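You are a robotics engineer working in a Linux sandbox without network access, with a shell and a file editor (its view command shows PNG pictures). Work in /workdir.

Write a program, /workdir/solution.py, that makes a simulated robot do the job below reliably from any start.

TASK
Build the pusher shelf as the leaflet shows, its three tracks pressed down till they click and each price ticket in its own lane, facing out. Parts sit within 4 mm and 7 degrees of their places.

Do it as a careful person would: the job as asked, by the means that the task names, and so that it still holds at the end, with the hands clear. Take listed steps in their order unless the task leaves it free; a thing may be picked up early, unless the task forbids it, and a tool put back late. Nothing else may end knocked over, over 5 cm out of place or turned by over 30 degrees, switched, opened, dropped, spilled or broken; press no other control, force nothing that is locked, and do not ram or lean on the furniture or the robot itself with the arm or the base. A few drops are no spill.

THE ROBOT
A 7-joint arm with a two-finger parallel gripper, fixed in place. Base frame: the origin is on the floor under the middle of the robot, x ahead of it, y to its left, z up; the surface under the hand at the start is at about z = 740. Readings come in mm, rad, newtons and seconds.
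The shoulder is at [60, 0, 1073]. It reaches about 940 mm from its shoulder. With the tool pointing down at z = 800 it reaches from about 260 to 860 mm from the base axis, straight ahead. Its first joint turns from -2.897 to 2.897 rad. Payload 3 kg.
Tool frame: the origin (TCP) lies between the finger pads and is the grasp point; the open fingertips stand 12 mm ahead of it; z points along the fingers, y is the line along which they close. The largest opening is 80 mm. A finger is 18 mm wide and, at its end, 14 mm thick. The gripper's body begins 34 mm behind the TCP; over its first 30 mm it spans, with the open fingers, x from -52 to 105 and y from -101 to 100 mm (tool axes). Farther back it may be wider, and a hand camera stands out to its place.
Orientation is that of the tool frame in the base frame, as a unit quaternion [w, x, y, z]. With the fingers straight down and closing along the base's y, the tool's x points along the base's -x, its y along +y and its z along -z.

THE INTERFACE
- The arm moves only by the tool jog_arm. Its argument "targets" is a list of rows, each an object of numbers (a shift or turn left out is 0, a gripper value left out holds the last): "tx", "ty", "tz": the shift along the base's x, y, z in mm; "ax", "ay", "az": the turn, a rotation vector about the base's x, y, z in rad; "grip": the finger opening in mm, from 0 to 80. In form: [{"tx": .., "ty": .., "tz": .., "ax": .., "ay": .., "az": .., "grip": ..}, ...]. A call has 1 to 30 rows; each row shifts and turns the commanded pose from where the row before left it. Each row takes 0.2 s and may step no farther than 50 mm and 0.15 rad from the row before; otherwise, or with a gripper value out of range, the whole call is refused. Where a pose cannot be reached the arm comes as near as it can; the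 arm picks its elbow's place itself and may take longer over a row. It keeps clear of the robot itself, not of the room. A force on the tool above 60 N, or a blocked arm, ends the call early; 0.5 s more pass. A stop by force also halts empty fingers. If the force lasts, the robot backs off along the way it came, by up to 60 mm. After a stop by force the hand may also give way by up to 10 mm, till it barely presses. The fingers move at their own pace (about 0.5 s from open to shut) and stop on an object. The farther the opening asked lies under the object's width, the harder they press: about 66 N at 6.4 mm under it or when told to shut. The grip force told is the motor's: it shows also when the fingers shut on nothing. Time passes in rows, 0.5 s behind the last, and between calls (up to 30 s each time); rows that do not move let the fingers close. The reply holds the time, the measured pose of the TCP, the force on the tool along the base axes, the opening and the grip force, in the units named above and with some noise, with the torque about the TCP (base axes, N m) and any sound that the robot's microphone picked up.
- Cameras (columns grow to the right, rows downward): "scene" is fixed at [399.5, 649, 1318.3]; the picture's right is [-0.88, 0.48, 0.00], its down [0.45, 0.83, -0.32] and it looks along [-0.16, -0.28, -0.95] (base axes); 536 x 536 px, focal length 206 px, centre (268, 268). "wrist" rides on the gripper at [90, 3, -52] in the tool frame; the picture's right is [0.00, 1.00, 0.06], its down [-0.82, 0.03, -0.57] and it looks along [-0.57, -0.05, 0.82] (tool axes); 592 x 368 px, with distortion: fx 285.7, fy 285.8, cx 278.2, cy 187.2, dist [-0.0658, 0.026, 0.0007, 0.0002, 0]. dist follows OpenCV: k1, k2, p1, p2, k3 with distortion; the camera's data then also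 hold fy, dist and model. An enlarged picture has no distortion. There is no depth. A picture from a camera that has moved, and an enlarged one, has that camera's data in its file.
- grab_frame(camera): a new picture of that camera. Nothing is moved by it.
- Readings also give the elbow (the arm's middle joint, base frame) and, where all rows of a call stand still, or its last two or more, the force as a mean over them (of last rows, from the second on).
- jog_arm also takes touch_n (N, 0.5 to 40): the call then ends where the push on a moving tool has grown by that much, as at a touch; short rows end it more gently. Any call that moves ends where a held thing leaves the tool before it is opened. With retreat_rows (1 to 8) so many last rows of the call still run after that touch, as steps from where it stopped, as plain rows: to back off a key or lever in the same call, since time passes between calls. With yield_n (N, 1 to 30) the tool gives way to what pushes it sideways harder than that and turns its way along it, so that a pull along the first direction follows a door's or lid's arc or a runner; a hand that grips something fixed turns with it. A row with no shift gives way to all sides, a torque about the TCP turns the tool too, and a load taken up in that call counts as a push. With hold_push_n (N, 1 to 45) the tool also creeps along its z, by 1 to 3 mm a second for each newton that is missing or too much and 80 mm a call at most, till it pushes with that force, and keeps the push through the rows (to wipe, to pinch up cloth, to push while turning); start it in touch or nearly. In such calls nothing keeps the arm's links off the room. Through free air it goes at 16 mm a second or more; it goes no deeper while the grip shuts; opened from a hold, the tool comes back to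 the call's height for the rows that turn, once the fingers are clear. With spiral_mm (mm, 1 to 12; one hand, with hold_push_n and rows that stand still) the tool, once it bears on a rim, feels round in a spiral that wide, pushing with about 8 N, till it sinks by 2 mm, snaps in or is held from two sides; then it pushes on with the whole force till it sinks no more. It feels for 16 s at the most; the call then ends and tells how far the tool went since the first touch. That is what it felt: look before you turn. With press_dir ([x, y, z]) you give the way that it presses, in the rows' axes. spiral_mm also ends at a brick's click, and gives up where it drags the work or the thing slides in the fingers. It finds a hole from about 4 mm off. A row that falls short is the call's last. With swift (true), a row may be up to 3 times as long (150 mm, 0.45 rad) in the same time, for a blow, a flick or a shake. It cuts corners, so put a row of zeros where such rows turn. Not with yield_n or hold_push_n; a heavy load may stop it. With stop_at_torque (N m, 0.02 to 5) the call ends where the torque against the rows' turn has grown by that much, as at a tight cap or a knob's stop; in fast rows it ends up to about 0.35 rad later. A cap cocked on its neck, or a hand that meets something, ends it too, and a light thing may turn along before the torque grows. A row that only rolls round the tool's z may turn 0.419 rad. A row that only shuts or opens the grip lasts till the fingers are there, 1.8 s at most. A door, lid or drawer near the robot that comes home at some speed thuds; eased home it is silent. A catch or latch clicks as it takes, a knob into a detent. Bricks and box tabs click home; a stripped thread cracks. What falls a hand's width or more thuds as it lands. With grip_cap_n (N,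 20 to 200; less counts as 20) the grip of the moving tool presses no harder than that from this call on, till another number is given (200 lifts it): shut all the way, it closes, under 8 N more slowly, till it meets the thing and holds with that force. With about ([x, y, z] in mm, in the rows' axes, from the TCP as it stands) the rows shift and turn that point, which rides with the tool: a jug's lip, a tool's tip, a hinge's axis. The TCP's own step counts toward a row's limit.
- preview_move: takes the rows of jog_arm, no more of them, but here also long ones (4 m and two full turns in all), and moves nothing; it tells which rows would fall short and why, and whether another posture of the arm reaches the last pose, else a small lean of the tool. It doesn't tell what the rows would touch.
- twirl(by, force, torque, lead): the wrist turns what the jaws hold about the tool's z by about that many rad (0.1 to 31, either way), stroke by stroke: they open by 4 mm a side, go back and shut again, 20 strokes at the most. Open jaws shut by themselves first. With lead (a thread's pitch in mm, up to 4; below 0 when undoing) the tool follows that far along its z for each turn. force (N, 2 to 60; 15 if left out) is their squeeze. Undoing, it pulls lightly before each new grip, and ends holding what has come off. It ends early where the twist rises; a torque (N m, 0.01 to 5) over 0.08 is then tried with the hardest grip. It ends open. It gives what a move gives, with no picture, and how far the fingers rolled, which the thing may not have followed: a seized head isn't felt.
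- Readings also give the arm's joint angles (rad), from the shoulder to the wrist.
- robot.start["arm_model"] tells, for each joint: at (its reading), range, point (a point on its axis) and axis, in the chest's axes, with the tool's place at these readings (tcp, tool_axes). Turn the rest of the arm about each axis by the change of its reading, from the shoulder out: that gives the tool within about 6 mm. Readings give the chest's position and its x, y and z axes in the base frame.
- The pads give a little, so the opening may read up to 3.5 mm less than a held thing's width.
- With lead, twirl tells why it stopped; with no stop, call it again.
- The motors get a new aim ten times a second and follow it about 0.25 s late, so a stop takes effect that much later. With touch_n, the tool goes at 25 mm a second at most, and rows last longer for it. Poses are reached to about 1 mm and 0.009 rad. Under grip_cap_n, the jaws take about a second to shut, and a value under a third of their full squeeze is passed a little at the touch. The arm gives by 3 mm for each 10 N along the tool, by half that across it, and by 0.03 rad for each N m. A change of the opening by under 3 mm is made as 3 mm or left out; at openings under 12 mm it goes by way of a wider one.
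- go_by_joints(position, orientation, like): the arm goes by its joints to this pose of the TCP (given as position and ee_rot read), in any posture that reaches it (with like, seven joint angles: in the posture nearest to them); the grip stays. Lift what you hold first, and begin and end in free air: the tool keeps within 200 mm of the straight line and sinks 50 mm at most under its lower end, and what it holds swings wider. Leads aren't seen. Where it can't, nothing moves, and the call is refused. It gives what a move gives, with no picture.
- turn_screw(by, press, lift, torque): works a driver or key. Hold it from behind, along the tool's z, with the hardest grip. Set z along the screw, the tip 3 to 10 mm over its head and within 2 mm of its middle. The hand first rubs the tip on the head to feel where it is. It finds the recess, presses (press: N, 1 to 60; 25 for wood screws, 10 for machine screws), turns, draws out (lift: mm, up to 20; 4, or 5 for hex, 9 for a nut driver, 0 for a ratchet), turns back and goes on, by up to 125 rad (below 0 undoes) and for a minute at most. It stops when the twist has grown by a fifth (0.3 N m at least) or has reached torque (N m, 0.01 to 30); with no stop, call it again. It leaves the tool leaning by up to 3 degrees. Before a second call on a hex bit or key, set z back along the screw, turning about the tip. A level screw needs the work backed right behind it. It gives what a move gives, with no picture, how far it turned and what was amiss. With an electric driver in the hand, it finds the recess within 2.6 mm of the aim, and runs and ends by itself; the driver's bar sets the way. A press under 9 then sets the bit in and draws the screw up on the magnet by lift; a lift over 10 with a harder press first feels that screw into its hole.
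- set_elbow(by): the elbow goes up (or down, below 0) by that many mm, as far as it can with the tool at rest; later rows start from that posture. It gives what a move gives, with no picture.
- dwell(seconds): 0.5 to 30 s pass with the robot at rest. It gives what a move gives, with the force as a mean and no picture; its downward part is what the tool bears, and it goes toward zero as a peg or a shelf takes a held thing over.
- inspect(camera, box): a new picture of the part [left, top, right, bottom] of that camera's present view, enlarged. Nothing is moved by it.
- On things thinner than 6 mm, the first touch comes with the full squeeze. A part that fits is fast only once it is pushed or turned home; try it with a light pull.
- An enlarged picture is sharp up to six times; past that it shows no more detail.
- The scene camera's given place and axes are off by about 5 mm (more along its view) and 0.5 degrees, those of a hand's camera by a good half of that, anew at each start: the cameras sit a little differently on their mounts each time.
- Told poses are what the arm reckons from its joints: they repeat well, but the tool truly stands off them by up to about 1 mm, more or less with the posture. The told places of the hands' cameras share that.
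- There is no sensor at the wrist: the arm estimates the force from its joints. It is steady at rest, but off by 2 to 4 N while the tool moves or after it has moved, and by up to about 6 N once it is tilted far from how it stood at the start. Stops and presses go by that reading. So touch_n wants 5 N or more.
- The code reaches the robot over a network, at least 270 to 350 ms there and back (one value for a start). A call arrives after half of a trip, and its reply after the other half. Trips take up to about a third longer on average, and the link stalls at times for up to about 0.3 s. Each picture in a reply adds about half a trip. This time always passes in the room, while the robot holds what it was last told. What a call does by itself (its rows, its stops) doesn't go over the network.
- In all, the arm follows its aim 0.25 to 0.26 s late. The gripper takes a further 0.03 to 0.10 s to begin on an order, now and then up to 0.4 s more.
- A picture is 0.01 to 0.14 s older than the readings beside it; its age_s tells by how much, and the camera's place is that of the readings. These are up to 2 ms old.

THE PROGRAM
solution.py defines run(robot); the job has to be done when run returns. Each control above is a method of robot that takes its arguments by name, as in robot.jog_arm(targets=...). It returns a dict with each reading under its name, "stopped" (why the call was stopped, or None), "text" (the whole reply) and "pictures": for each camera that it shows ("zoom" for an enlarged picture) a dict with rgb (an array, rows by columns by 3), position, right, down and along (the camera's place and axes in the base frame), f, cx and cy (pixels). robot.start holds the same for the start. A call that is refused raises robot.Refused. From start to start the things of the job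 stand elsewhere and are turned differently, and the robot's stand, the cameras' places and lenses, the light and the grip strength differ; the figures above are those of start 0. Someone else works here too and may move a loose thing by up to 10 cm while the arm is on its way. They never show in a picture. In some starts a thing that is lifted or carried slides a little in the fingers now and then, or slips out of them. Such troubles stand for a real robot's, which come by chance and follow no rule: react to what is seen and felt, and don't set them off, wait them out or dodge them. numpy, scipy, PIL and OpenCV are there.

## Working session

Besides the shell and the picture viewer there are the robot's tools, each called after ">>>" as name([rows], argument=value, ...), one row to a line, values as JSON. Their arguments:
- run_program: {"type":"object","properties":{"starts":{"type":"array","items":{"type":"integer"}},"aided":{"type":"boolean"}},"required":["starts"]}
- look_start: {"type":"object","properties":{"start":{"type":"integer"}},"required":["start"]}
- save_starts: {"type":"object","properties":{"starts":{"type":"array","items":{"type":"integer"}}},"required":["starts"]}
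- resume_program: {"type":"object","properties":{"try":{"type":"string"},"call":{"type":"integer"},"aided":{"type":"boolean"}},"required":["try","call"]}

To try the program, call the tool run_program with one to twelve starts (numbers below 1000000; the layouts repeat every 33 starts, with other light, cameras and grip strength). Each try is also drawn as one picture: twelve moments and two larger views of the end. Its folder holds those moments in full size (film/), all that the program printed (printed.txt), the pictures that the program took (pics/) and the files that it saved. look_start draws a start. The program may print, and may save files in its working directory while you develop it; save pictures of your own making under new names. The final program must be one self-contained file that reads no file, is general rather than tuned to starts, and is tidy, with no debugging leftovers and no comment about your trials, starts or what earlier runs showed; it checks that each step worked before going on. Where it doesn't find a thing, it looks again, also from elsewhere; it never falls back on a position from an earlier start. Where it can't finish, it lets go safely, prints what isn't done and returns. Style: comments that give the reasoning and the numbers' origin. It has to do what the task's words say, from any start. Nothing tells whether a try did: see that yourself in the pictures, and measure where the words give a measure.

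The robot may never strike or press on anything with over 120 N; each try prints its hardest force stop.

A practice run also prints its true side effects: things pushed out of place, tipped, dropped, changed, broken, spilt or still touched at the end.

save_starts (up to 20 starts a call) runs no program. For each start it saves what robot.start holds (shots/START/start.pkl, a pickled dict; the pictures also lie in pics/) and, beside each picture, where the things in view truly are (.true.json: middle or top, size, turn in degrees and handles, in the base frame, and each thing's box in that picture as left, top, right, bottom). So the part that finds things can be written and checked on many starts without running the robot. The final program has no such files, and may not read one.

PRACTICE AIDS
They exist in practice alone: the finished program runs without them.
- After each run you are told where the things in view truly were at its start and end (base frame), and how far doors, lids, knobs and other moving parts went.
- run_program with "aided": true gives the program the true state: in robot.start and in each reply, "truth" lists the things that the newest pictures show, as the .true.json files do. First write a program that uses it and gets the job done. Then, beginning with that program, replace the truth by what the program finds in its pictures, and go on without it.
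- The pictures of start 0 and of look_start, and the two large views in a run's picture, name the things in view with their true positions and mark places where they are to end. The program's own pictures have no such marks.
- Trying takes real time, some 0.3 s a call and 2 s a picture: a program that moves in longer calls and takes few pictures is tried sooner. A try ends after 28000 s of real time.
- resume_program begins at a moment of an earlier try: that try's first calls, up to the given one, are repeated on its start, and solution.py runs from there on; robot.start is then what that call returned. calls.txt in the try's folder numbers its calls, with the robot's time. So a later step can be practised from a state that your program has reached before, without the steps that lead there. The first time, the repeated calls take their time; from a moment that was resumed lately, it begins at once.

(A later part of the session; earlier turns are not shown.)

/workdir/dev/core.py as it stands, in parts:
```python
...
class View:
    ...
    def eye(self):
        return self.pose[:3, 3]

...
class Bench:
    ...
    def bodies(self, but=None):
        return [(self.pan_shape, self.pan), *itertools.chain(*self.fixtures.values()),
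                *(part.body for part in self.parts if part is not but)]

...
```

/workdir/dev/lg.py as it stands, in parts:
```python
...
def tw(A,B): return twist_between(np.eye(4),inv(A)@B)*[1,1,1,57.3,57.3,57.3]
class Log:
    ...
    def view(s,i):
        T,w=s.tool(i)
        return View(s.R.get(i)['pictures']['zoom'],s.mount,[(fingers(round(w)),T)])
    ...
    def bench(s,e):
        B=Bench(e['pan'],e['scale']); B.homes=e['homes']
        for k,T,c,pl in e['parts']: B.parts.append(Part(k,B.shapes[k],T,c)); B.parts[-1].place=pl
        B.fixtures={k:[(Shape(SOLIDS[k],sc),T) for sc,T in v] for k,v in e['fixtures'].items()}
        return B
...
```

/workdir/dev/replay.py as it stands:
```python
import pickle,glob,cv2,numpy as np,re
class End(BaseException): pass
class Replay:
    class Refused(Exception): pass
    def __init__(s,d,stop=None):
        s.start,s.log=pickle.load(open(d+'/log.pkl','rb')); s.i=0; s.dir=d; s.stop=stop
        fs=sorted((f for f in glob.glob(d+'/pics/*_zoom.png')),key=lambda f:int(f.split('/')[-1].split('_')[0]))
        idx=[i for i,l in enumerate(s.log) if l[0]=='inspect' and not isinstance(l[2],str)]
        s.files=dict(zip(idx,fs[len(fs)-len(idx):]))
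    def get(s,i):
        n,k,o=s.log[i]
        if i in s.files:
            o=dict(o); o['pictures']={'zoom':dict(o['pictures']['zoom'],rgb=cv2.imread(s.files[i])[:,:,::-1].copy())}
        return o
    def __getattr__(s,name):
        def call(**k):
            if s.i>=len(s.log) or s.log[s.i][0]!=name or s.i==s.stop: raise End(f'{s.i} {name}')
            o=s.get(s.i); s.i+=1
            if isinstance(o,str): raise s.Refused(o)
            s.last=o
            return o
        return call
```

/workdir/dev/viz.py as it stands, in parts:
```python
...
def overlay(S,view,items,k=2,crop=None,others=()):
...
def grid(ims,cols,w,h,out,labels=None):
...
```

View /workdir/runs/012_start3/film.png

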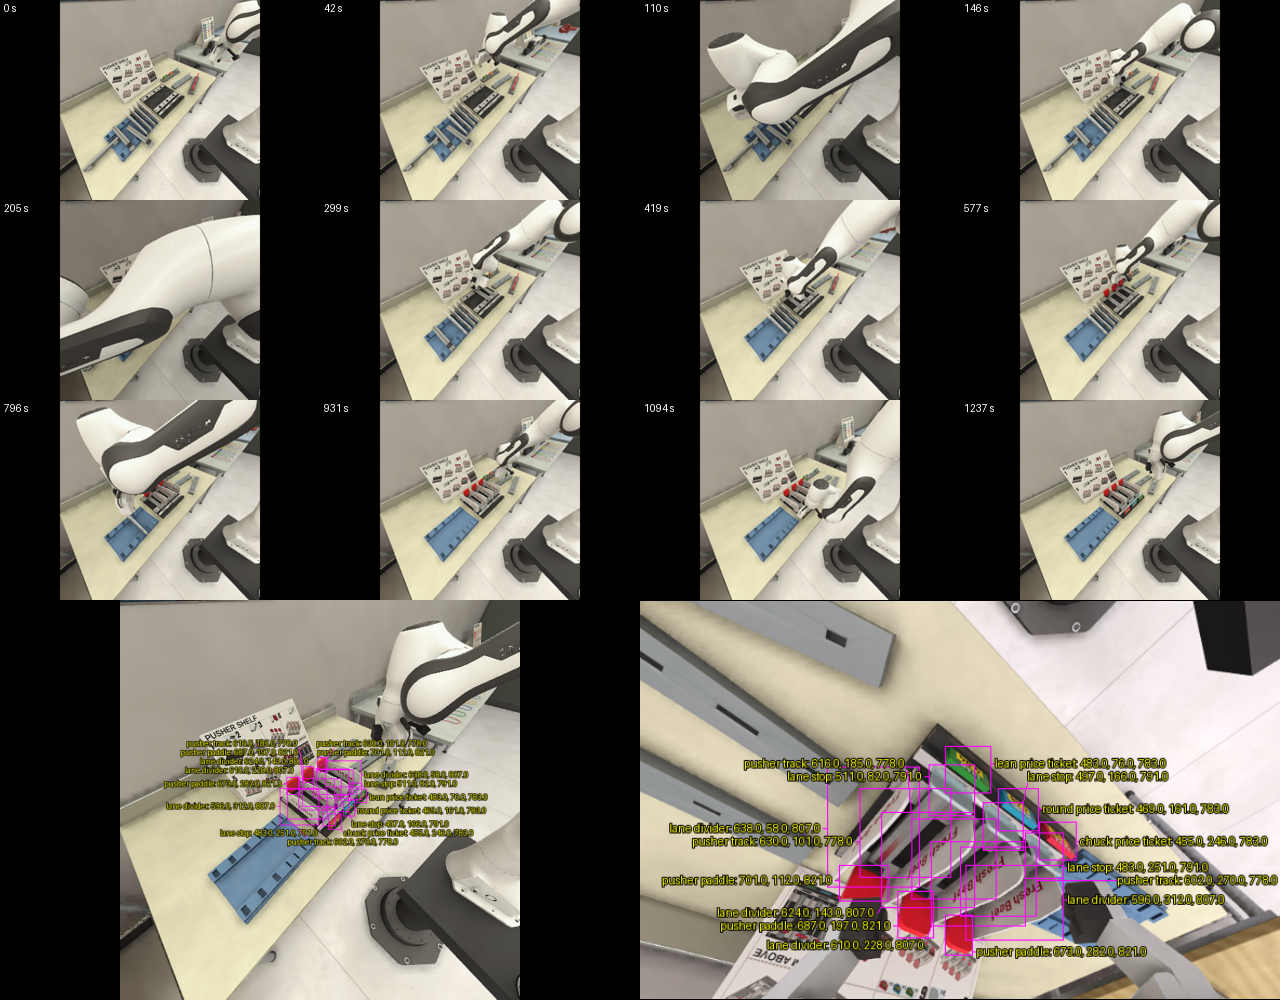

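```bash
cd /workdir && cut -c1-150 runs/012_start7/ev.txt; cat dev/see.py dev/lg.py dev/rec.py
```

```text
0@2 guess score=0.77
1@18 leaflet c=((113,0.38,0.92))
2@20 order best=(0.08,(0,2,1)) second=0.04
3@36 rack c=((31,0.11))
4@36 holder c=((50,0.23),(31,0.20))
5@36 found divider c=()
6@36 found ticket c=((17.61,0.23),(15.91,0.15),(12.81,0.16),(12.62,0.12),(12.10,0.15),(11.55,0.14))
7@36 found paddle c=((23,0.24),(22,0.17),(10.84,0.11))
8@36 found stop c=()
9@36 found track c=()
10@36 found divider c=((64,0.17))
11@36 found divider c=((59,0.16))
12@36 found divider c=((48,0.14))
13@36 found divider c=((33,0.10))
14@36 found stop c=()
15@36 found track c=((37,0.10))
16@36 found track c=()
17@42 rack c=()
18@42 holder c=((46,0.18))
19@42 found stop c=((6.24,0.22))
20@42 found track c=()
21@42 found stop c=()
22@42 found track c=()
23@48 rack c=()
24@48 holder c=()
25@48 found stop c=()
26@48 found track c=()
27@48 found stop c=()
28@48 found track c=()
29@54 rack c=()
30@54 holder c=()
31@54 found stop c=()
32@54 found track c=()
33@54 found stop c=()
34@54 found track c=()
35@60 rack c=()
36@60 holder c=()
37@60 found stop c=()
38@60 found track c=()
39@60 found stop c=()
40@60 found track c=()
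41@66 rack c=()
42@66 holder c=()
43@66 found stop c=()
44@66 found track c=()
45@66 found stop c=((16.32,0.17))
46@66 found stop c=((8.38,0.09))
47@66 found track c=()
48@72 rack c=()
49@72 holder c=()
50@72 found track c=()
51@72 found track c=()
52@78 rack c=()
53@78 holder c=()
54@78 found track c=()
55@78 found track c=()
56@84 rack c=()
57@84 holder c=()
58@84 found track c=()
59@84 found track c=((45,0.21))
60@84 found track c=()
61@90 rack c=()
62@90 holder c=()
63@90 found track c=()
64@90 found track c=()
65@96 rack c=()
66@96 holder c=()
67@96 found track c=()
68@96 found track c=()
# usage: see.py run:start ev ev ... [run:start ev ...]
from lg import *
ims=[];lab=[]
for a in sys.argv[1:]:
    if ':' in a: L=Log(a); name=a; continue
    n,_,sel=a.partition('.'); e=L.ev[int(n)]; B=L.bench(e)
    for j,v in enumerate(L.views(e)):
        if sel and str(j) not in sel: continue
        if e['name'] in('locate','hunt'):
            sh=B.shapes[e['kind']]; p=L.part(B,e); it=[(sh,e['prior'],(255,0,255))]*(not e['found']) if 'prior' in e else []; it+=[(sh,T) for T in e['found'][:1]]; oth=B.bodies(p)
        elif e['name'] in 'AB': sh=B.shapes[e['load']]; it=[(sh,e[k],c) for k,c in(('T0',(255,0,255)),('T',(0,255,0))) if k in e]; oth=[]
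        else: it=B.bodies(); oth=[]
        ims.append(overlay(S,v,it,1,others=oth)); lab.append(f'{name} {n} {e["name"]}')
c=min(len(ims),4 if len(ims)!=6 else 3); grid(ims,c,440,280,'/tmp/a.png',lab)
import sys,pickle,glob,collections,time,numpy as np; sys.path.insert(0,'dev')
import core as S
from core import *
from replay import Replay
from viz import *
np.set_printoptions(precision=1,suppress=True,linewidth=190)
def tw(A,B): return twist_between(np.eye(4),inv(A)@B)*[1,1,1,57.3,57.3,57.3]
class Log:
    def __init__(s,d):
        if '/' not in d: a,b=d.split(':'); d=f'runs/{int(a):03d}_start{b}'
        s.dir=d; s.R=Replay(d); s.log=s.R.log; s.start=s.R.start; s.ev=pickle.load(open(d+'/ev.pkl','rb')); s.mount=s.ev[-1]['mount']
    def reply(s,i):
        i=min(i,len(s.log)-1)
        while isinstance(s.log[i][2],str) or 'position' not in s.log[i][2]: i-=1
        return s.log[i][2]
    def tool(s,i): r=s.reply(i); return tool_pose(r),r['gripper_width']
    def view(s,i):
        T,w=s.tool(i)
        return View(s.R.get(i)['pictures']['zoom'],s.mount,[(fingers(round(w)),T)])
    def views(s,e): return [s.view(i) for i in e['views']]
    def bench(s,e):
        B=Bench(e['pan'],e['scale']); B.homes=e['homes']
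        for k,T,c,pl in e['parts']: B.parts.append(Part(k,B.shapes[k],T,c)); B.parts[-1].place=pl
        B.fixtures={k:[(Shape(SOLIDS[k],sc),T) for sc,T in v] for k,v in e['fixtures'].items()}
        return B
    def part(s,B,e):
        c=e['spot'] if 'spot' in e else e.get('prior',e.get('T'))[:3,3]
        return min([p for p in B.parts if p.kind==(e.get('kind') or e['load'] or e['part'].split()[-1])],key=lambda p:norm(((p.centre if 'spot' in e else p.pose[:3,3])-c)[:2]))
    def arm(s,e): a=Arm(s); a.note(s.reply(e['i']-1)); return a
def wayd(pl): return ' '.join('%s%.0f:%.0f>%.0f(%.0f)'%('~' if 0<a[0]<3 else '',a[2].width,angle(a[3][:3,2],-Z),angle(b[3][:3,2],-Z),a[4]+b[4]) for a,b in zip(pl.way[::2],pl.way[1::2]))
def why(pl):
    C=collections.Counter(); orig=Planner.strain
    def strain(part,T,tool,opening):
        r=orig(pl,part,T,tool,opening); K=pl.arm.kinematics; B=pl.bench
        w='start' if T is part.pose else 'flat' if abs(T[2,2])<.5 and (part.kind!='divider' or abs(T[2,1])<.5) else 'stand' if abs(T[2,2])<.5 else 'pan' if norm(T[:3,3]-B.pan[:3,3])<175 else 'slot'
        if r<np.inf: y='ok'
        elif B.room((fingers(round(opening)),tool),part,5)<.3: y='fing'
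        elif gap((pl.arm.hand,tool),(part.shape,T),3)<2: y='self'
        elif B.room((pl.arm.hand,tool),part,12)<2.5: y='hand'
        elif K.solve(tool) is None: y='ik'
        elif pl.arm_room(K.solve(tool),part)<8: y='arm'
        else: y='lift'
        C[w+'-'+y]+=1; return r
    pl.strain=strain; return C


# ---- development only: records every call for offline replay ----
import pickle as _pickle, time as _time, traceback as _tb
np.set_printoptions(precision=1, suppress=True, linewidth=250)
def tw(A, B): return twist_between(np.eye(4), inv(A) @ B) * [1, 1, 1, 57.3, 57.3, 57.3]
_EV = []; _G = {}; _TXT = []
def _fmt(v):
    if isinstance(v, (float, np.floating)): return '%.0f' % v if abs(v) > 20 else '%.2f' % v
    if isinstance(v, (list, tuple)): return '(' + ','.join(map(_fmt, v)) + ')'
    if isinstance(v, np.ndarray): return '[' + ' '.join('%.1f' % x for x in v) + ']'
    return str(v)
def debug(name, **k):
    if name == 'builder': _G['b'] = k['builder']; return
    B = _G['b'].bench
    if 'view' in k: k['views'] = [k.pop('view')]
    if 'views' in k: k['views'] = [v.index for v in k['views']]
    if 'found' in k: k['found'] = [f.pose for f in k['found']]
    k.pop('bodies', None)
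    if k.get('way'):
        w = k['way']; k['legs'] = [(a[3], b[3], b[1].pose) for a, b in zip(w[::2], w[1::2])]
        k['way'] = ' '.join('%s%.0f:%.0f>%.0f%s(%.0f)' % ('~' if 0 < a[0] < 3 else '', a[2].width, angle(a[3][:3, 2], -Z), angle(b[3][:3, 2], -Z), 's' if b[1].slotted else 'f', a[4] + b[4]) for a, b in zip(w[::2], w[1::2]))
    load = _G['b'].mover.load
    _EV.append(dict(k, name=name, i=len(_REC.log), pan=B.pan, scale=B.scale, mount=_G['b'].arm.mount.copy(), load=load and load.kind,
                    parts=[(p.kind, p.pose, p.colour, p.place) for p in B.parts], homes={a: list(b) for a, b in B.homes.items()},
                    fixtures={a: [(s.scale, T) for s, T in b] for a, b in B.fixtures.items()}))
    _TXT.append('%d@%d %s ' % (len(_EV) - 1, len(_REC.log), name) + ' '.join('%s=%s' % (a, _fmt(b)) for a, b in k.items() if a not in ('views', 'found', 'T', 'T0', 'prior', 'legs', 'spot', 'radius')))
_picture = Arm.picture
def _pic(self, *a):
    v = _picture(self, *a); v.index = len(_REC.log) - 1; return v
Arm.picture = _pic
class _Rec:
    def __init__(s, robot):
        s._r = robot; s.start = robot.start; s.Refused = robot.Refused; s.log = []
    def __getattr__(s, name):
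        f = getattr(s._r, name)
        def call(**k):
            try: o = f(**k)
            except s._r.Refused as e:
                s.log.append((name, k, str(e))); raise
            c = dict(o); c['pictures'] = {n: {a: b for a, b in p.items() if a != 'rgb'} for n, p in o.get('pictures', {}).items()}
            s.log.append((name, k, c)); s.last = o
            if 'limit' in (o.get('stopped') or ''): debug('FORCE', why=o['stopped'][:75])
            return o
        return call
_run = run
def run(robot):
    global _REC
    r = _REC = _Rec(robot); t = _time.time(); c = _time.process_time()
    try: _run(r)
    except Exception: print(_tb.format_exc()[-700:])
    finally:
        _pickle.dump((robot.start, r.log), open('log.pkl', 'wb')); _pickle.dump(_EV, open('ev.pkl', 'wb')); open('ev.txt', 'w').write('\n'.join(_TXT) + '\n')
        print('real %.0f cpu %.0f' % (_time.time() - t, _time.process_time() - c))
```

```bash
cd /workdir && cat src/d1_pan.py; cat > /tmp/x.py <<'E'
import sys; sys.path.insert(0,'dev')
from lg import *
L=Log('12:7'); e=L.ev[16]; B=L.bench(e)
print(B.pan[:3,3],B.scale,B.table,tw(np.eye(4),L.mount))
idx=[i for i in range(37) if L.log[i][0]=='inspect']; print(idx)
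ims=[overlay(S,L.view(i),B.bodies(),1) for i in idx[0:6]+idx[-8:-2]]
grid(ims,3,560,350,'/tmp/a.png',[str(i) for i in idx[0:6]+idx[-8:-2]])
E
python /tmp/x.py
```

```text
def guess_pan(view, height):
    """Where the pan's pattern of white rails on black best matches a picture: (score, pose, scale)."""
    step = 4.0
    patterns = {}
    for scale in (0.92, 0.97, 1.02, 1.08):
        x, y = np.meshgrid(*[np.arange(-31, 32) * step / scale] * 2)
        white = np.any([abs(y - rail) < RAIL_HALF_WIDTHS[rail] for rail in (FRONT_RAIL, REAR_RAIL, STOP_RAIL)], 0)
        slots = np.any([(abs(x - lane) < 7) & (abs(y - rail) < 12) for lane in LANES for rail in (FRONT_RAIL, REAR_RAIL)], 0)
        patterns[scale] = cv2.GaussianBlur((white & ~slots).astype(np.float32), (0, 0), 0.8)
    x, y = np.meshgrid(*[np.arange(-1000, 1001, step)] * 2)
    grid = np.dstack([x, y, np.full_like(x, height)])
    grey = view.rgb.mean(2)
    # A little grain, so that a blank patch cannot correlate by chance.
    grain = np.random.default_rng(0).normal(0, 12, x.shape).astype(np.float32)
    found = []
    for yaw in range(0, 360, 5):
        pixels = view.project(carry(turn(Z, yaw), grid))
        flat = np.where(view.inside(pixels), sample(grey, pixels), 128) + grain
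        for scale, pattern in patterns.items():
            _, score, _, (column, row) = cv2.minMaxLoc(cv2.matchTemplate(flat, pattern, cv2.TM_CCOEFF_NORMED))
            found.append((score, turn(Z, yaw) @ pose(grid[row + 31, column + 31]), scale))
    return max(found, key=lambda f: f[0])


def calibrate(views, pan, scale, mount):
    """Solve the pan's pose and scale together with how the hand's camera really sits.

    The hand has turned and tilted between the views, so an error of the camera's
    mount shows as a pan that seems to move. Each view is first fitted by itself
    to pair the edges, then all pairs are adjusted at once.
    """
    def unpack(x):
        mount[:] = from_twist(x[5:11])
        return pose(x[:3]) @ turn(Z, x[3]), x[4]

    def misfits(x):
        T, size = unpack(x)
        # The arm's own error, a few tenths of a mm, is free to differ from view to view.
        slack = x[11:].reshape(-1, 3)
        edges = [trust * np.sum((view.project(carry(T, size * points) + loose) - pixels) * across, 1)
                 for (view, points, pixels, across, trust), loose in zip(pairs, slack)]
        return np.concatenate([*edges, x[5:11] / mount_error, slack.ravel() / 0.25])

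    mount_error = np.repeat([2.5, 0.004], 3)    # as the robot's data sheet gives it
    x = np.r_[pan[:3, 3], heading(pan[:, 0]), scale, np.zeros(6 + 3 * len(views))]
    for spread in ((7, 7, 12, 0.4, 0.4, 1.5), (3, 3, 3, 0.2, 0.2, 0.5)):
        pan, scale = unpack(x)
        shape, pairs = pan_shape(scale), []
        for view in views:
            seen = fit(shape, pan, [view], spread)
            scan = EdgeScan(shape, seen.pose, view, 0)
            still = np.zeros(len(scan.middle))
            offsets, agreement = match_edges(still, scan.offsets, scan.strengths, still + 2)
            pairs.append((view, carry(inv(seen.pose), scan.middle) / scale, scan.pixel + offsets[:, None] * scan.across,
                          scan.across, 2 * np.sqrt(agreement * scan.weight) * (seen.quality > 0.55)))
        x = least_squares(misfits, x, x_scale="jac", max_nfev=12).x
    return unpack(x)


[340.6 424.4 759.1] 0.9654366525639152 735.511250642003 [ 3.  -0.7  0.3 -0.1 -0.1 -0.4]
[1, 3, 5, 7, 9, 11, 13, 15, 17, 19, 21, 23, 25, 27, 29, 31, 33, 35]
```

View /tmp/a.png

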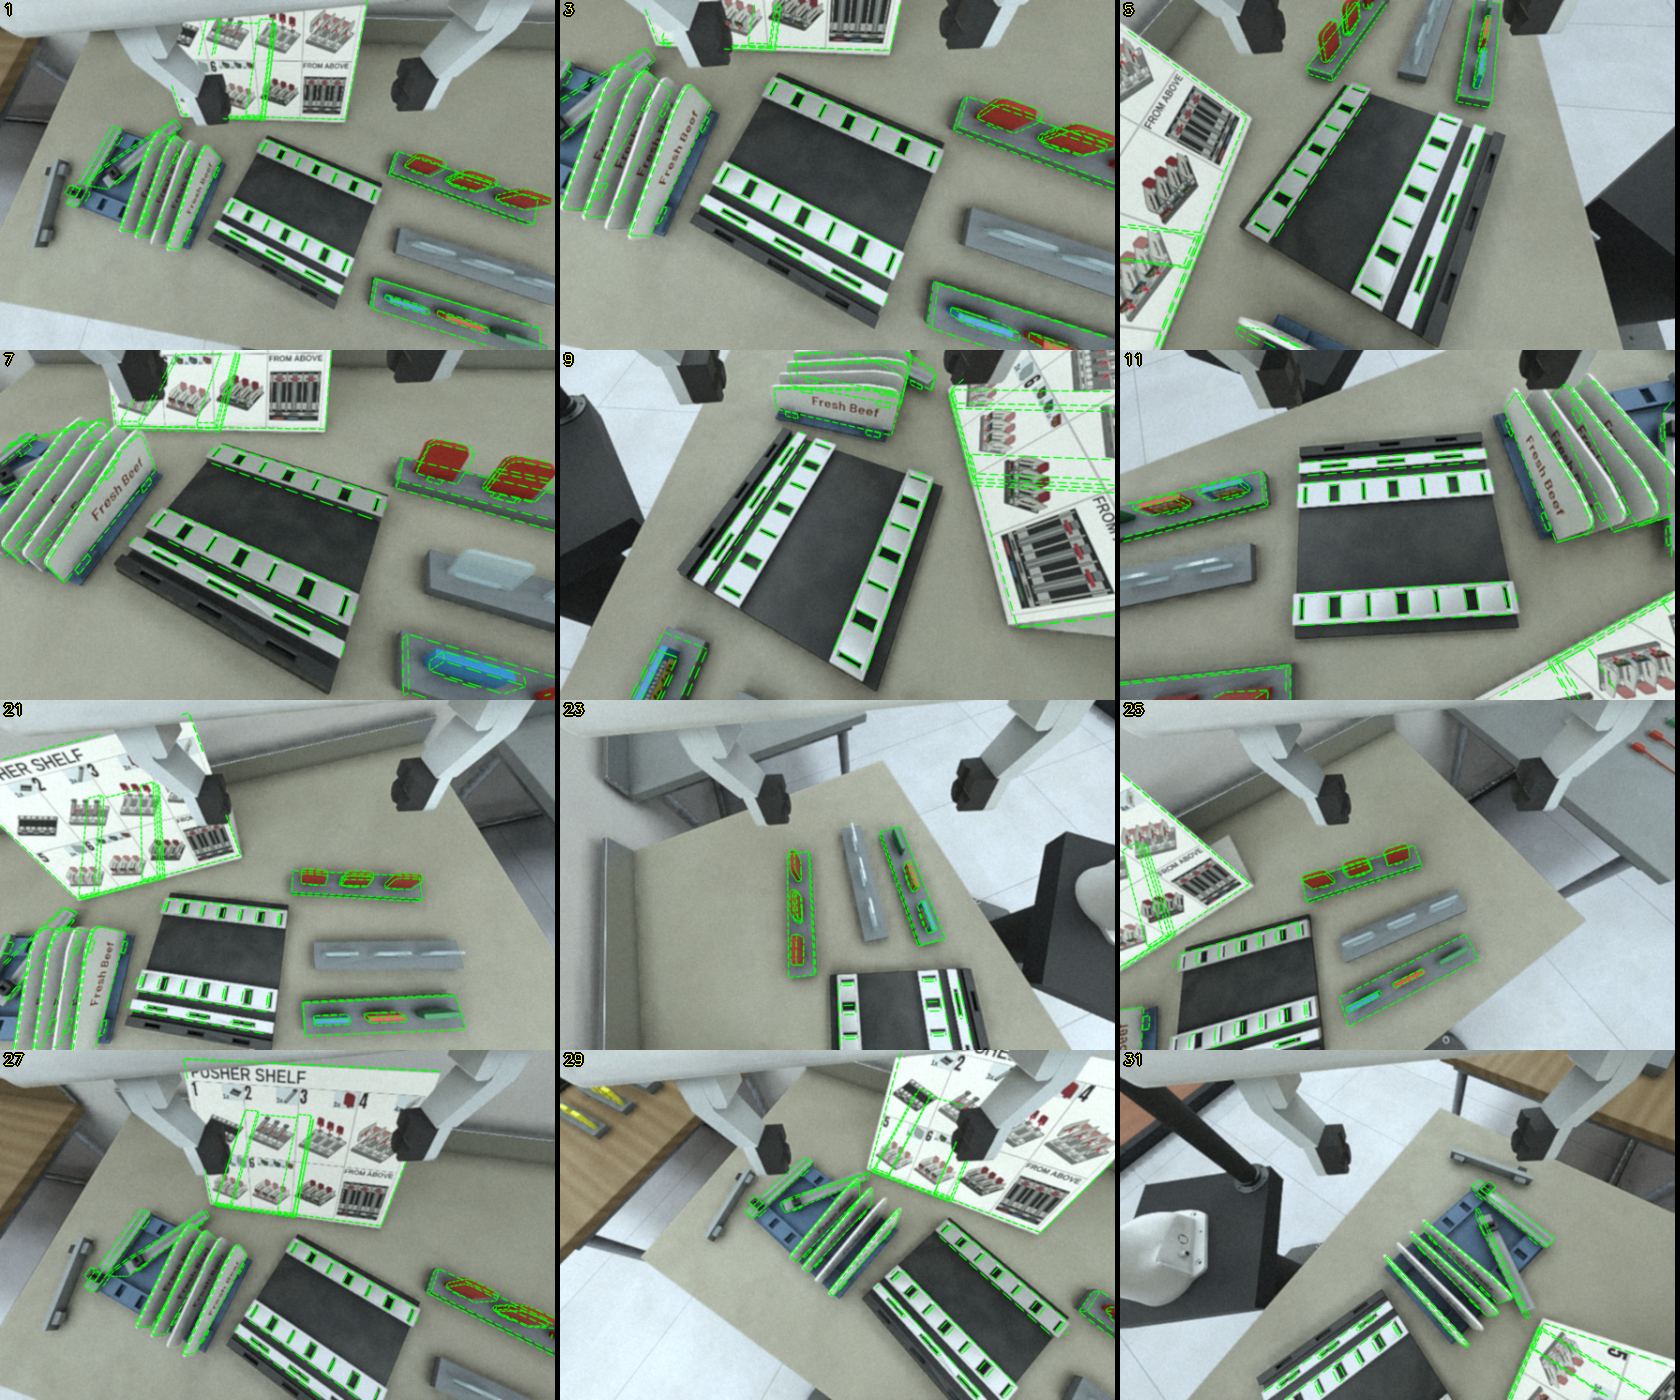

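```bash
cd /workdir && cat src/c_fit.py src/d2_search.py
```

```text
# ----------------------------------------------------------------------------
# Pictures, and fitting a shape's edges to them
# ----------------------------------------------------------------------------

DIRECTIONS = 12     # of edges in a picture, over half a turn


class View:
    """A picture without distortion, and the camera that took it.

    `mount` is the correction of the camera's told pose. It is shared by all its
    views, so that a calibration also improves the pictures taken before it.
    `screens` are the (shape, pose) pairs of the robot that were in the way.
    """

    def __init__(self, picture, mount, screens=()):
        self.rgb = np.asarray(picture["rgb"], np.float32)
        # On a log scale an edge counts the same in light and in shade; the 25
        # grey levels keep the grain of black things from counting as edges.
        self.log = np.log(cv2.GaussianBlur(self.rgb, (0, 0), 0.6) + 25)
        self.f = picture["f"]
        self.centre = np.array([picture["cx"], picture["cy"]]) - 0.5
        self.size = np.array(self.rgb.shape[1::-1])
        axes = np.column_stack([picture["right"], picture["down"], picture["along"]])
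        self.told = pose(picture["position"], Rotation.from_matrix(axes).as_matrix())
        self.mount, self.screens = mount, list(screens)

    @property
    def pose(self):
        return self.told @ self.mount

    @property
    def eye(self):
        return self.pose[:3, 3]

    def project(self, points):
        local = carry(inv(self.pose), points)
        pixels = self.centre + self.f * local[..., :2] / np.maximum(local[..., 2:], 1.0)
        return np.where(local[..., 2:] > 1.0, pixels, -1e4)

    def inside(self, pixels, border=2):
        return np.all((pixels >= border) & (pixels <= self.size - 1 - border), axis=-1)

    def sees(self, points, others=()):
        """Which points lie in the picture with nothing known in front of them."""
        seen = self.inside(self.project(points))
        eye = self.eye
        rays = unit(points - eye)
        for shape, T in [*self.screens, *others]:
            near = seen & (norm(np.cross(rays, carry(T, shape.centre) - eye)) < shape.radius + 2)
            if near.any():
                back = inv(T)
                seen[near] = ~shape.hides(carry(back, points[near]), carry(back, eye), 0.6)
        return seen

    def rays(self, pixels):
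        """Directions through the pixels, one mm deep."""
        return np.concatenate([(pixels - self.centre) / self.f, np.ones_like(pixels[..., :1])], -1) @ self.pose[:3, :3].T

    def colours(self):
        """Each pixel's colour. The ratios lie midway between the kit's paints and its greys."""
        smooth = cv2.GaussianBlur(self.rgb, (0, 0), 0.8) + 8
        r, g, b = smooth.transpose(2, 0, 1)
        tests = [(r > 1.5 * g) & (r > 1.35 * b), (g > 1.3 * r) & (g > 1.12 * b), (b > 1.25 * r) & (b > 0.9 * g),
                 np.minimum(r, g) > 1.6 * b, smooth.max(2) < 92]
        return np.select(tests, [RED, GREEN, BLUE, YELLOW, BLACK], PALE).astype(np.uint8)

    def colours_at(self, points, others=()):
        """The colours at those of the points that can be seen."""
        columns, rows = np.rint(self.project(points[self.sees(points, others)])).astype(int).T
        return self.colours[rows, columns]

    def edge_maps(self):
        """For each direction, how clearly (0 to 1) an edge runs that way through each pixel."""
        gx, gy = (cv2.Sobel(self.log, cv2.CV_32F, *order, scale=0.25) for order in ((1, 0), (0, 1)))
        xx, yy, xy = (cv2.GaussianBlur((a * b).mean(2), (0, 0), 0.7) for a, b in ((gx, gx), (gy, gy), (gx, gy)))
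        power = np.hypot(xx - yy, 2 * xy)
        # A third of any picture is blank, and shows how grainy the camera is.
        strength = power / (power + max(0.015 ** 2, 8 * np.percentile(power, 30)))
        doubled = np.arctan2(-2 * xy, yy - xx)
        return np.array([strength * np.maximum(np.cos(doubled - 2 * np.pi * k / DIRECTIONS), 0) ** 4
                         for k in range(DIRECTIONS)], np.float32)

    def segments(self):
        """The ends of the straight edges in the picture, in brightness and in hue."""
        detector = cv2.createLineSegmentDetector(cv2.LSD_REFINE_STD, 1.0, 0.6, 0.9)
        layers = self.log.mean(2) - 3.2, self.log[..., 0] - self.log[..., 2] + 1.2
        found = [detector.detect(np.clip(105 * layer, 0, 255).astype(np.uint8))[0] for layer in layers]
        ends = np.vstack([np.zeros((0, 2, 2))] + [f.reshape(-1, 2, 2) for f in found if f is not None])
        return ends[norm(ends[:, 1] - ends[:, 0]) > 11]


def direction_of(step):
    """The number of the edge map that belongs to a step in the picture."""
    return np.rint(np.arctan2(step[..., 1], step[..., 0]) * (DIRECTIONS / np.pi)).astype(np.int32) % DIRECTIONS


def sample(image, pixels):
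    """The image at any array of (column, row) places."""
    flat = pixels.reshape(-1, 2).astype(np.float32)
    # OpenCV takes maps of under 32768 rows and columns only.
    grid = np.pad(flat, ((0, 1024 - len(flat) % 1024), (0, 0))).reshape(-1, 1024, 2)
    values = cv2.remap(image, grid, None, cv2.INTER_LINEAR, borderMode=cv2.BORDER_REPLICATE)
    return values.reshape(-1, *image.shape[2:])[:len(flat)].reshape(pixels.shape[:-1] + image.shape[2:])


def visible_edges(shape, T, eye):
    """The edge pieces that show from the eye (base frame), and how much each counts."""
    a, b, n1, n2 = shape.edges.transpose(1, 0, 2)
    eye = carry(inv(T), eye)
    sight = unit(eye - (a + b) / 2)
    face1, face2 = np.sum(sight * n1, 1), np.sum(sight * n2, 1)
    if shape.marked:
        weight = 1.0 * (face1 > 0.03)
    else:
        # An outline nearly always shows, a sharp crease mostly, a blunt one hardly.
        crease = (face1 > 0) & (face2 > 0) & (np.sum(n1 * n2, 1) < 0.5)
        weight = 1.0 * ((face1 > 0) != (face2 > 0)) + 0.5 * crease
        for share in (0.2, 0.8):
            weight[shape.hides(a + share * (b - a), eye, -0.15)] = 0
    edges = shape.edges[weight > 0] @ T[:3, :3].T
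    edges[:, :2] += T[:3, 3]
    return edges, weight[weight > 0]


class EdgeScan:
    """For each visible edge piece of a shape, the picture's edges that run beside it.

    middle: the piece's middle; across: the direction across it in the picture;
    gain: pixels that it moves that way for each mm along the base's axes;
    offsets, strengths: where the strongest edges lie (pixels), and how clear (0 to 1).
    """
    KEPT = 6

    def __init__(self, shape, T, view, reach, others=()):
        edges, weight = visible_edges(shape, T, view.eye)
        a, b = edges[:, 0], edges[:, 1]
        length = norm(view.project(b) - view.project(a))
        keep = (length > 2) & view.sees(0.85 * a + 0.15 * b, others) & view.sees(0.15 * a + 0.85 * b, others)
        edges, a, b = edges[keep], a[keep], b[keep]
        self.view = view
        self.weight = weight[keep] * np.minimum(length[keep] / 8, 1) * np.minimum(norm(b - a) / 8, 1)
        self.middle = (a + b) / 2
        self.pixel = view.project(self.middle)
        along = view.project(b) - view.project(a)
        self.across = unit(along) @ [[0, 1], [-1, 0]]
        moves = view.project(self.middle[:, None] + 0.1 * np.eye(3)) - self.pixel[:, None]
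        self.gain = 10 * np.sum(moves * self.across[:, None], 2)
        self.offsets = self.strengths = np.zeros((0, self.KEPT))
        if len(edges):
            to_black = np.sign(np.sum(self.gain * edges[:, 3], 1)) if shape.marked else None
            self._scan(along, min(int(reach * np.median(norm(self.gain))) + 5, 70), to_black)

    def _scan(self, along, half, to_black):
        steps = np.arange(-half, half + 0.1, 0.5)
        places = (self.pixel[:, None, None] + steps[:, None, None] * self.across[:, None, None]
                  + np.linspace(-0.38, 0.38, 7)[:, None] * along[:, None, None])
        # The mean along the piece takes out grain, and edges that only cross it.
        profile = sample(self.view.log, places).mean(2)
        slope = profile[:, 2:] - profile[:, :-2]
        if to_black is None:
            slope, faint = norm(slope) / np.sqrt(3), 0.015
        else:
            slope, faint = np.maximum(-slope.mean(2) * to_black[:, None], 0), 0.08
        before, here, after = slope[:, :-2], slope[:, 1:-1], slope[:, 2:]
        # Sharpening leaves weak echoes within three pixels of a strong edge.
        peak = (here > before) & (here >= after) & (here > 0.3 * maximum_filter1d(here, 13, axis=1))
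        strength = np.where(peak, here ** 2 / (here ** 2 + faint ** 2), 0)
        offset = steps[2:-2] + 0.25 * np.clip((after - before) / np.maximum(2 * here - before - after, 1e-6), -1, 1)
        best = np.argsort(-strength, axis=1)[:, :self.KEPT]
        self.offsets = np.take_along_axis(offset, best, 1)
        self.strengths = np.take_along_axis(strength, best, 1)


def match_edges(moved, offsets, strengths, tolerance):
    """For pieces moved by so many pixels: the best edge's offset, and how well it agrees."""
    agreement = strengths / (1 + ((offsets - moved[..., None]) / tolerance[:, None]) ** 2) ** 2
    best = agreement.argmax(-1)
    return offsets[np.arange(len(offsets)), best], agreement.max(-1)


class Fit:
    """A pose, and the share of its visible edges that the pictures bear out."""

    def __init__(self, T, quality=0.0):
        self.pose, self.quality = T, quality


def fit(shape, guess, views, spread, others=(), frame=None):
    """The pose near the guess at which the shape's edges lie on the pictures' edges.

    spread: how far off the guess may be, as (mm, mm, mm, deg, deg, deg) along and
    about the axes of `frame` (by default the shape's own axes, at its centre).
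    Parallel edges make many local optima, so the first round starts from a cloud
    of poses; two more rounds polish its winner.
    """
    if frame is None:
        frame = guess @ pose(shape.centre)
    spread = np.r_[spread[:3], np.radians(spread[3:])]
    sway = (levers(carry(inv(frame) @ guess, shape.corners)) * spread[3:]).max()
    cloud = np.random.default_rng(0).normal(0, 0.7, (500, 6))
    cloud[0] = 0
    state, result = np.zeros(6), Fit(guess)
    for reach, starts in ((1.5 * (spread[:3].max() + sway), cloud), (1, cloud[:1]), (0, cloud[:1])):
        scans = [EdgeScan(shape, result.pose, view, reach, others) for view in views]
        middle, gain, weight, offsets, strengths = (
            np.concatenate([getattr(s, name) for s in scans]).astype(np.float32)
            for name in ("middle", "gain", "weight", "offsets", "strengths"))
        if weight.sum() < 2:
            return Fit(guess)
        gain = gain @ frame[:3, :3]
        slope = (np.c_[gain, np.cross(carry(inv(frame), middle), gain)] * spread).astype(np.float32)
        # Edges are good to about a pixel, shapes and camera poses to half a mm.
        fine = np.hypot(1.3, 0.8 * norm(gain)).astype(np.float32)
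        steps = starts.astype(np.float32)
        rough = np.hypot(fine, 0.5 * norm(slope)) if len(steps) > 1 else 1.5 * fine
        scores = match_edges(steps @ slope.T, offsets, strengths, rough)[1] @ weight
        steps = steps[np.argsort(-scores)[:40]]
        for tolerance in np.geomspace(rough, fine, 6):
            aims, agreement = match_edges(steps @ slope.T, offsets, strengths, tolerance)
            trust = 3 * weight * agreement / tolerance ** 2
            normal = (slope.T * trust[:, None]) @ slope + np.eye(6)
            steps = np.linalg.solve(normal, ((trust * aims) @ slope - state)[..., None])[..., 0]
        scores = match_edges(steps @ slope.T, offsets, strengths, fine)[1] @ weight
        best = np.argmax(scores - 0.5 * norm(state + steps) ** 2)
        state = state + steps[best]
        result = Fit(frame @ from_twist(state * spread) @ inv(frame) @ guess, scores[best] / weight.sum())
    return result


# ----------------------------------------------------------------------------
# Searching for a thing that may be anywhere, in any pose
# ----------------------------------------------------------------------------

WORK_RADIUS = 800.0     # all of the kit lies this near the pan
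CLEAR = 0.08            # evidence for each piece of edge: real parts reach 0.13 and more, chance stays under 0.06

Sighting = collections.namedtuple("Sighting", "shape pose evidence clearness")


def ranked(sightings):
    """Best first, without those that run through a better one."""
    kept = []
    for one in sorted(sightings, key=lambda sighting: -sighting.evidence):
        if all(norm(carry(one.pose, one.shape.centre) - carry(other.pose, other.shape.centre)) > 20
               and gap(one[:2], other[:2], 0) > -1.5 for other in kept):
            kept.append(one)
    return kept


class Remainder:
    """What is left of a view once the things already known are accounted for.

    Its maps tell how much an edge at a pixel speaks for a new thing: nothing where
    a known thing explains it, little where edges are so dense that one lies there
    by chance, and less than nothing where there is none.
    """

    def __init__(self, view, known, printed):
        self.view = view
        depth = np.full(view.rgb.shape[:2], np.inf, np.float32)
        explained = np.zeros(view.edge_maps.shape, np.uint8)
        for body in [*view.screens, *printed]:
            explained[:, self._cover(depth, *body)] = 1
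        for body in known:
            self._cover(depth, *body)
        self.depth = cv2.dilate(depth, np.ones((3, 3))) + 4
        for shape, T in known + [(shape.bare, T) for shape, T in known if shape.marked]:
            ends = visible_edges(shape, T, view.eye)[0][:, :2]
            for a, b in view.project(ends[self._locate(carry(inv(view.pose), ends.mean(1)))[1]]):
                for k in direction_of(b - a) + np.arange(-1, 2):
                    cv2.line(explained[k % DIRECTIONS], *np.rint([4 * a, 4 * b]).astype(int).tolist(), 1, 3, shift=2)
        self.coarse, self.fine = (np.array([self._worth(edges, size) for edges in view.edge_maps]) * (1 - 0.8 * explained)
                                  .astype(np.float32) for size in (7, 3))
        ends = view.segments
        columns, rows = np.clip(np.rint(np.linspace(ends[:, 0], ends[:, 1], 9)), 0, view.size - 1).astype(int).T
        self.segments = ends[explained[direction_of(ends[:, 1] - ends[:, 0])[:, None], rows, columns].mean(1) < 0.7]

    def _cover(self, depth, shape, T):
        """Enter a body into the depth picture, and return the pixels that it covers."""
        view, covered = self.view, np.zeros(depth.shape, bool)
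        for solid, planes in zip(shape.solids, shape.planes):
            outline = np.rint(view.project(carry(T, solid))).astype(np.int32)
            if abs(outline).max() < 9000:
                rows, columns = np.nonzero(cv2.fillConvexPoly(np.zeros(depth.shape, np.uint8), cv2.convexHull(outline), 1))
                heights = planes[:, :3] @ carry(inv(T), view.eye) + planes[:, 3]
                closing = -view.rays(np.c_[columns, rows] + 0.0) @ T[:3, :3] @ planes[:, :3].T
                hits = (np.maximum(heights, 0) / np.maximum(closing, 1e-6)).max(1)
                depth[rows, columns] = np.minimum(depth[rows, columns], hits)
                covered[rows, columns] = True
        return covered

    @staticmethod
    def _worth(edges, size):
        near = cv2.dilate(edges, cv2.getStructuringElement(cv2.MORPH_ELLIPSE, (size, size)))
        return near - 0.3 - 0.5 * cv2.blur(near, (21, 21))

    def _locate(self, local):
        """For points in the camera's frame: the flat index of their pixel, and whether they show."""
        view, z = self.view, local[..., 2]
        zoom = view.f / np.maximum(z, 1)
        column, row = ((local[..., k] * zoom + float(view.centre[k] + 0.5)).astype(np.int32) for k in (0, 1))
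        inside = (z > 1) & (column > 1) & (row > 1) & (column < view.size[0] - 2) & (row < view.size[1] - 2)
        index = (row * int(view.size[0]) + column) * inside
        return index, inside & (z < self.depth.take(index))

    def edges_at(self, local, along, maps):
        """The worth of edges at these points and directions (camera's frame), and which of them show."""
        index, shown = self._locate(local)
        direction = direction_of(along[..., :2] * local[..., 2:] - local[..., :2] * along[..., 2:])
        return maps.take(index + direction * self.depth.size) * shown, shown

    def evidence(self, edges, poses, fine):
        """For each pose, the summed worth of a shape's edge pieces, and how many of them show."""
        M = (inv(self.view.pose) @ poses).astype(np.float32)
        turns, origins = M[:, :3, :3].transpose(0, 2, 1), M[:, None, :3, 3]
        a, b, n1, n2 = edges.astype(np.float32).transpose(1, 0, 2)
        eyes = -(origins @ M[:, :3, :3])[:, 0]
        face1, face2 = (eyes @ n.T > np.sum(a * n, 1) for n in (n1, n2))
        weight = ((face1 != face2) + np.float32(0.5) * (face1 & face2 & (np.sum(n1 * n2, 1) < 0.5))) * np.minimum(norm(b - a) / 8, 1)
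        worth, shown = self.edges_at((a + b) / 2 @ turns + origins, (b - a) @ turns, self.fine if fine else self.coarse)
        return np.sum(worth * weight, 1), np.sum(shown * weight, 1)

    def paint(self, poses, points, colours, side=(0, 0, 0)):
        """For each pose, how many of the points have one of the colours, and how many show."""
        M = (inv(self.view.pose) @ poses).astype(np.float32)
        index, shown = self._locate(points.astype(np.float32) @ M[:, :3, :3].transpose(0, 2, 1) + M[:, None, :3, 3])
        shown &= np.sum(M[:, :3, :3] @ side * M[:, :3, 3], 1, keepdims=True) <= 0
        return np.sum(shown & (self.view.colours.take(index) & colours > 0), 1), shown.sum(1)


class Search:
    """Finds things in a set of views.

    Straight edges that nothing known explains are located in space; a shape is
    laid along them with each of its own edges; the poses that the pictures bear
    out best are fitted.
    """

    def __init__(self, views, bench, but=None):
        self.views, self.bench, self.but = views, bench, but
        self.known = bench.bodies(but)
        self.remainders = [Remainder(view, self.known, bench.fixtures["leaflet"]) for view in views]

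    def support(self, lines):
        """How well lines in space agree with all views."""
        total = 0
        for remainder in self.remainders:
            ends = carry(inv(remainder.view.pose), lines).astype(np.float32)
            points = np.linspace(ends[..., 0, :], ends[..., 1, :], 9)[1:-1]
            total = total + remainder.edges_at(points, ends[..., 1, :] - ends[..., 0, :], remainder.fine)[0].mean(0)
        return total

    def best_lines(self, lines, count):
        """The best supported of the lines, without doubles."""
        merit = self.support(lines) * np.sqrt(norm(lines[:, 1] - lines[:, 0]))
        lines, kept = lines[np.argsort(-merit)[:np.sum(merit > 0)]], []
        while len(lines) and len(kept) < count:
            kept.append(lines[0])
            along, ends = lines[0, 1] - lines[0, 0], lines - lines[0].mean(0)
            lines = lines[(norm(np.cross(ends, unit(along))).max(1) > 2.5) | (abs(ends @ unit(along)).max(1) > norm(along) / 2 + 10)]
        return np.reshape(kept, (-1, 2, 3))

    def level_lines(self, heights):
        """Lines in space, taking the views' segments to be level at one of the heights."""
        lines = []
        for remainder, height in itertools.product(self.remainders, heights):
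            eye, rays = remainder.view.eye, remainder.view.rays(remainder.segments)
            rays = rays[rays[..., 2].max(1) < -0.1]
            lines.append(eye + rays * (height - eye[2]) / rays[..., 2:])
        return np.vstack(lines)

    def free_lines(self):
        """Lines in space, from all pairs of segments that can be the same edge in two views."""
        lines = [np.zeros((0, 2, 3))]
        for one, other in itertools.combinations(self.remainders, 2):
            a, b = one.view.rays(one.segments), other.view.rays(other.segments)
            base = other.view.eye - one.view.eye
            planes_a, planes_b = unit(np.cross(a[:, 0], a[:, 1])), unit(np.cross(b[:, 0], b[:, 1]))
            # Planes that cross at under 8 degrees tell too little about the depth.
            i, j = np.nonzero(abs(planes_a @ planes_b.T) < 0.99)
            with np.errstate(divide="ignore", invalid="ignore"):
                p = a[i] * (planes_b[j] @ base)[:, None, None] / (a[i] @ planes_b[j, :, None])
                q = base - b[j] * (planes_a[i] @ base)[:, None, None] / (b[j] @ planes_a[i, :, None])
                along, length = unit(p[:, 1] - p[:, 0]), norm(p[:, 1] - p[:, 0])
                span = ((q - p[:, :1]) @ along[..., None])[..., 0]
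                shared = np.clip(span, 0, length[:, None])
                alike = np.ptp(shared, axis=1) > 0.35 * np.maximum(length, np.ptp(span, axis=1))
                lines.append((one.view.eye + p[:, :1] + shared[..., None] * along[:, None])[alike])
        lines = np.vstack(lines)
        heights = lines[..., 2] - self.bench.table
        return lines[(heights.min(1) > -3) & (heights.max(1) < 150)]

    def paint(self, paints, scale, poses):
        """For each pose, the least share of points that show the right colour, over the thing's paints."""
        shares = []
        for points, *look in paints:
            hits, shown = np.sum([r.paint(poses, scale * points, *look) for r in self.remainders], 0)
            shares.append((hits + 0.7) / (shown + 1))
        return np.min(shares, 0)

    def evidence(self, edges, poses, fine=False):
        chunks = np.array_split(poses, len(poses) * len(edges) // 100000 + 1)
        return np.hstack([np.sum([r.evidence(edges, chunk, fine) for r in self.remainders], 0) for chunk in chunks])

    def merit(self, kind, shape, poses):
        evidence, shown = self.evidence(shape.edges, poses)
        return evidence - 0.25 * shown * np.maximum(0.8 - self.paint(PAINTS[kind], shape.scale, poses), 0)

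    def best_poses(self, kind, shape, poses, count):
        """The most promising of the poses, without doubles."""
        poses = poses[np.argsort(-self.merit(kind, shape, poses))]
        corners = shape.corners[::3] @ poses[:, :3, :3].transpose(0, 2, 1) + poses[:, None, :3, 3]
        left, kept = np.arange(len(poses)), []
        while len(left) and len(kept) < count:
            kept.append(left[0])
            left = left[norm(corners[left] - corners[left[0]]).max(1) > 9]
        return poses[kept]

    def shaken(self, kind, shape, poses, spread):
        """Each pose moved to the best of an ever narrower cloud round it."""
        clouds = np.random.default_rng(0).normal(0, np.r_[spread[:3], np.radians(spread[3:])], (4, 30, 6))
        clouds[:, 0] = 0
        for twists, share in zip(clouds, (1, 0.7, 0.5, 0.3)):
            cloud = poses[:, None] @ [pose(shape.centre) @ from_twist(share * t) @ pose(-shape.centre) for t in twists]
            best = self.merit(kind, shape, cloud.reshape(-1, 4, 4)).reshape(-1, len(twists)).argmax(1)
            poses = cloud[np.arange(len(poses)), best]
        return poses

    def sift(self, kind, shape, poses, spread, count):
        """Narrow many rough poses down to a few, by ever dearer tests, and fit these."""
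        poses = poses[self.paint(PAINTS[kind][:1], shape.scale, poses) > 0.5]
        poses = poses[np.argsort(-self.evidence(shape.edges[::3], poses)[0])[:4000]]
        centres = poses[:, :3, :3] @ shape.centre + poses[:, :3, 3]
        poses = poses[np.all([other.distance(carry(inv(T), centres)) > 0 for other, T in self.known], 0)]
        poses = self.shaken(kind, shape, self.best_poses(kind, shape, poses, 12 * count), spread)
        return self.near(kind, shape, self.best_poses(kind, shape, poses, count), spread)

    def near(self, kind, shape, poses, spread):
        """Fit the shape from each of the poses. Gives the plausible results, best first."""
        found = []
        for guess in poses:
            T = fit(shape, guess, self.views, spread, self.known).pose
            (evidence,), (shown,) = self.evidence(shape.edges, T[None], fine=True)
            # A real thing has its colours, runs through nothing else, and rests on something.
            if (evidence > CLEAR * max(shown, 10) and self.paint(PAINTS[kind], shape.scale, T[None]) > 0.5
                    and self.bench.room((shape.bare, T), self.but, 0) > -3.5 and self.bench.room((shape, T), self.but, 5) < 5):
                found.append(Sighting(shape, T, evidence, evidence / shown))
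        return ranked(found)

    def standing(self, kind, shape, heights, count):
        """Sightings of a thing that stands on the table, with level edges at these heights."""
        lines = self.level_lines(self.bench.table + heights)
        lines = lines[(norm(lines[:, 1] - lines[:, 0]) > 60) & (norm(lines - self.bench.pan[:3, 3]).max(1) < WORK_RADIUS)]
        poses = poses_along(shape, self.best_lines(lines, 150), [0])
        poses = poses[(poses[:, 2, 2] > 0.999) & (abs(poses[:, 2, 3] - self.bench.table) < 1)]
        return self.sift(kind, shape, poses, (5, 5, 0.5, 0.05, 0.05, 1), count)

    def seated(self, kind):
        """Sightings of parts in the slots of the rack or the holders."""
        fixture, places = SLOTS[kind]
        shape = self.bench.shapes[kind]
        # Plates look alike from both sides, and have some degrees of play in their holders.
        yaws, play = ((0, 180), 0.5) if fixture == "rack" else ((0,), 3)
        poses = np.reshape([T @ pose(shape.scale * np.array([x, 0, SEAT])) @ turn(Z, yaw)
                            for _, T in self.bench.fixtures[fixture] for x in places for yaw in yaws], (-1, 4, 4))
        return self.near(kind, shape, poses[self.paint(PAINTS[kind], shape.scale, poses) > 0.4], (2, 2, 1, 1, 0.5, play))

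    def anywhere(self, kind, middle, radius):
        """Sightings of a part that lies in any way within so many mm of a point."""
        shape, lines = self.bench.shapes[kind], self.free_lines
        lengths = norm(lines[:, 1] - lines[:, 0]) / shape.radius
        lines = lines[(lengths > 0.4) & (lengths < 2.1) & (norm(lines.mean(1) - middle) < radius)]
        poses = poses_along(shape, self.best_lines(lines, 25 + radius / 8), range(0, 360, 15))
        lowest = (poses[:, 2, :3] @ shape.corners.T).min(1) + poses[:, 2, 3] - self.bench.table
        return self.sift(kind, shape, poses[lowest > -6], shape.spread(3), 8)


def frames_along(origins, directions, up):
    """Frames with x along the directions and z as near to `up` as can be."""
    x = unit(directions)
    y = unit(np.cross(up, x))
    frames = np.tile(np.eye(4), (len(x), 1, 1))
    frames[:, :3] = np.stack([x, y, np.cross(x, y), origins], 2)
    return frames


def poses_along(shape, lines, rolls):
    """All poses that lay a long edge of the shape on one of the lines, rolled about it by any of the angles."""
    lines = np.vstack([lines, lines[:, ::-1]])
    frames, lengths = frames_along(lines[:, 0], lines[:, 1] - lines[:, 0], Z), norm(lines[:, 1] - lines[:, 0])
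    rolled = np.array([turn(X, roll) for roll in rolls])
    poses = [np.zeros((0, 4, 4), np.float32)]
    for a, b, _, _ in (edge for solid in shape.solids for edge in hull_edges(solid)):
        edge = norm(b - a)
        back = inv(frames_along([a], [b - a], Z if abs(b - a)[2] < 0.9 * edge else X)[0])
        for frame, length in zip(frames, lengths):
            # A line may be only a piece of the edge: it can lie anywhere along it.
            if edge > 30 and max(0.25 * edge, 18) < length < edge + 14:
                slides = [shift(-slide) @ back for slide in np.linspace(0, edge - length, int(abs(edge - length) / 7) + 2)]
                poses.append(((frame @ rolled)[:, None] @ slides).reshape(-1, 4, 4).astype(np.float32))
    return np.vstack(poses)
```

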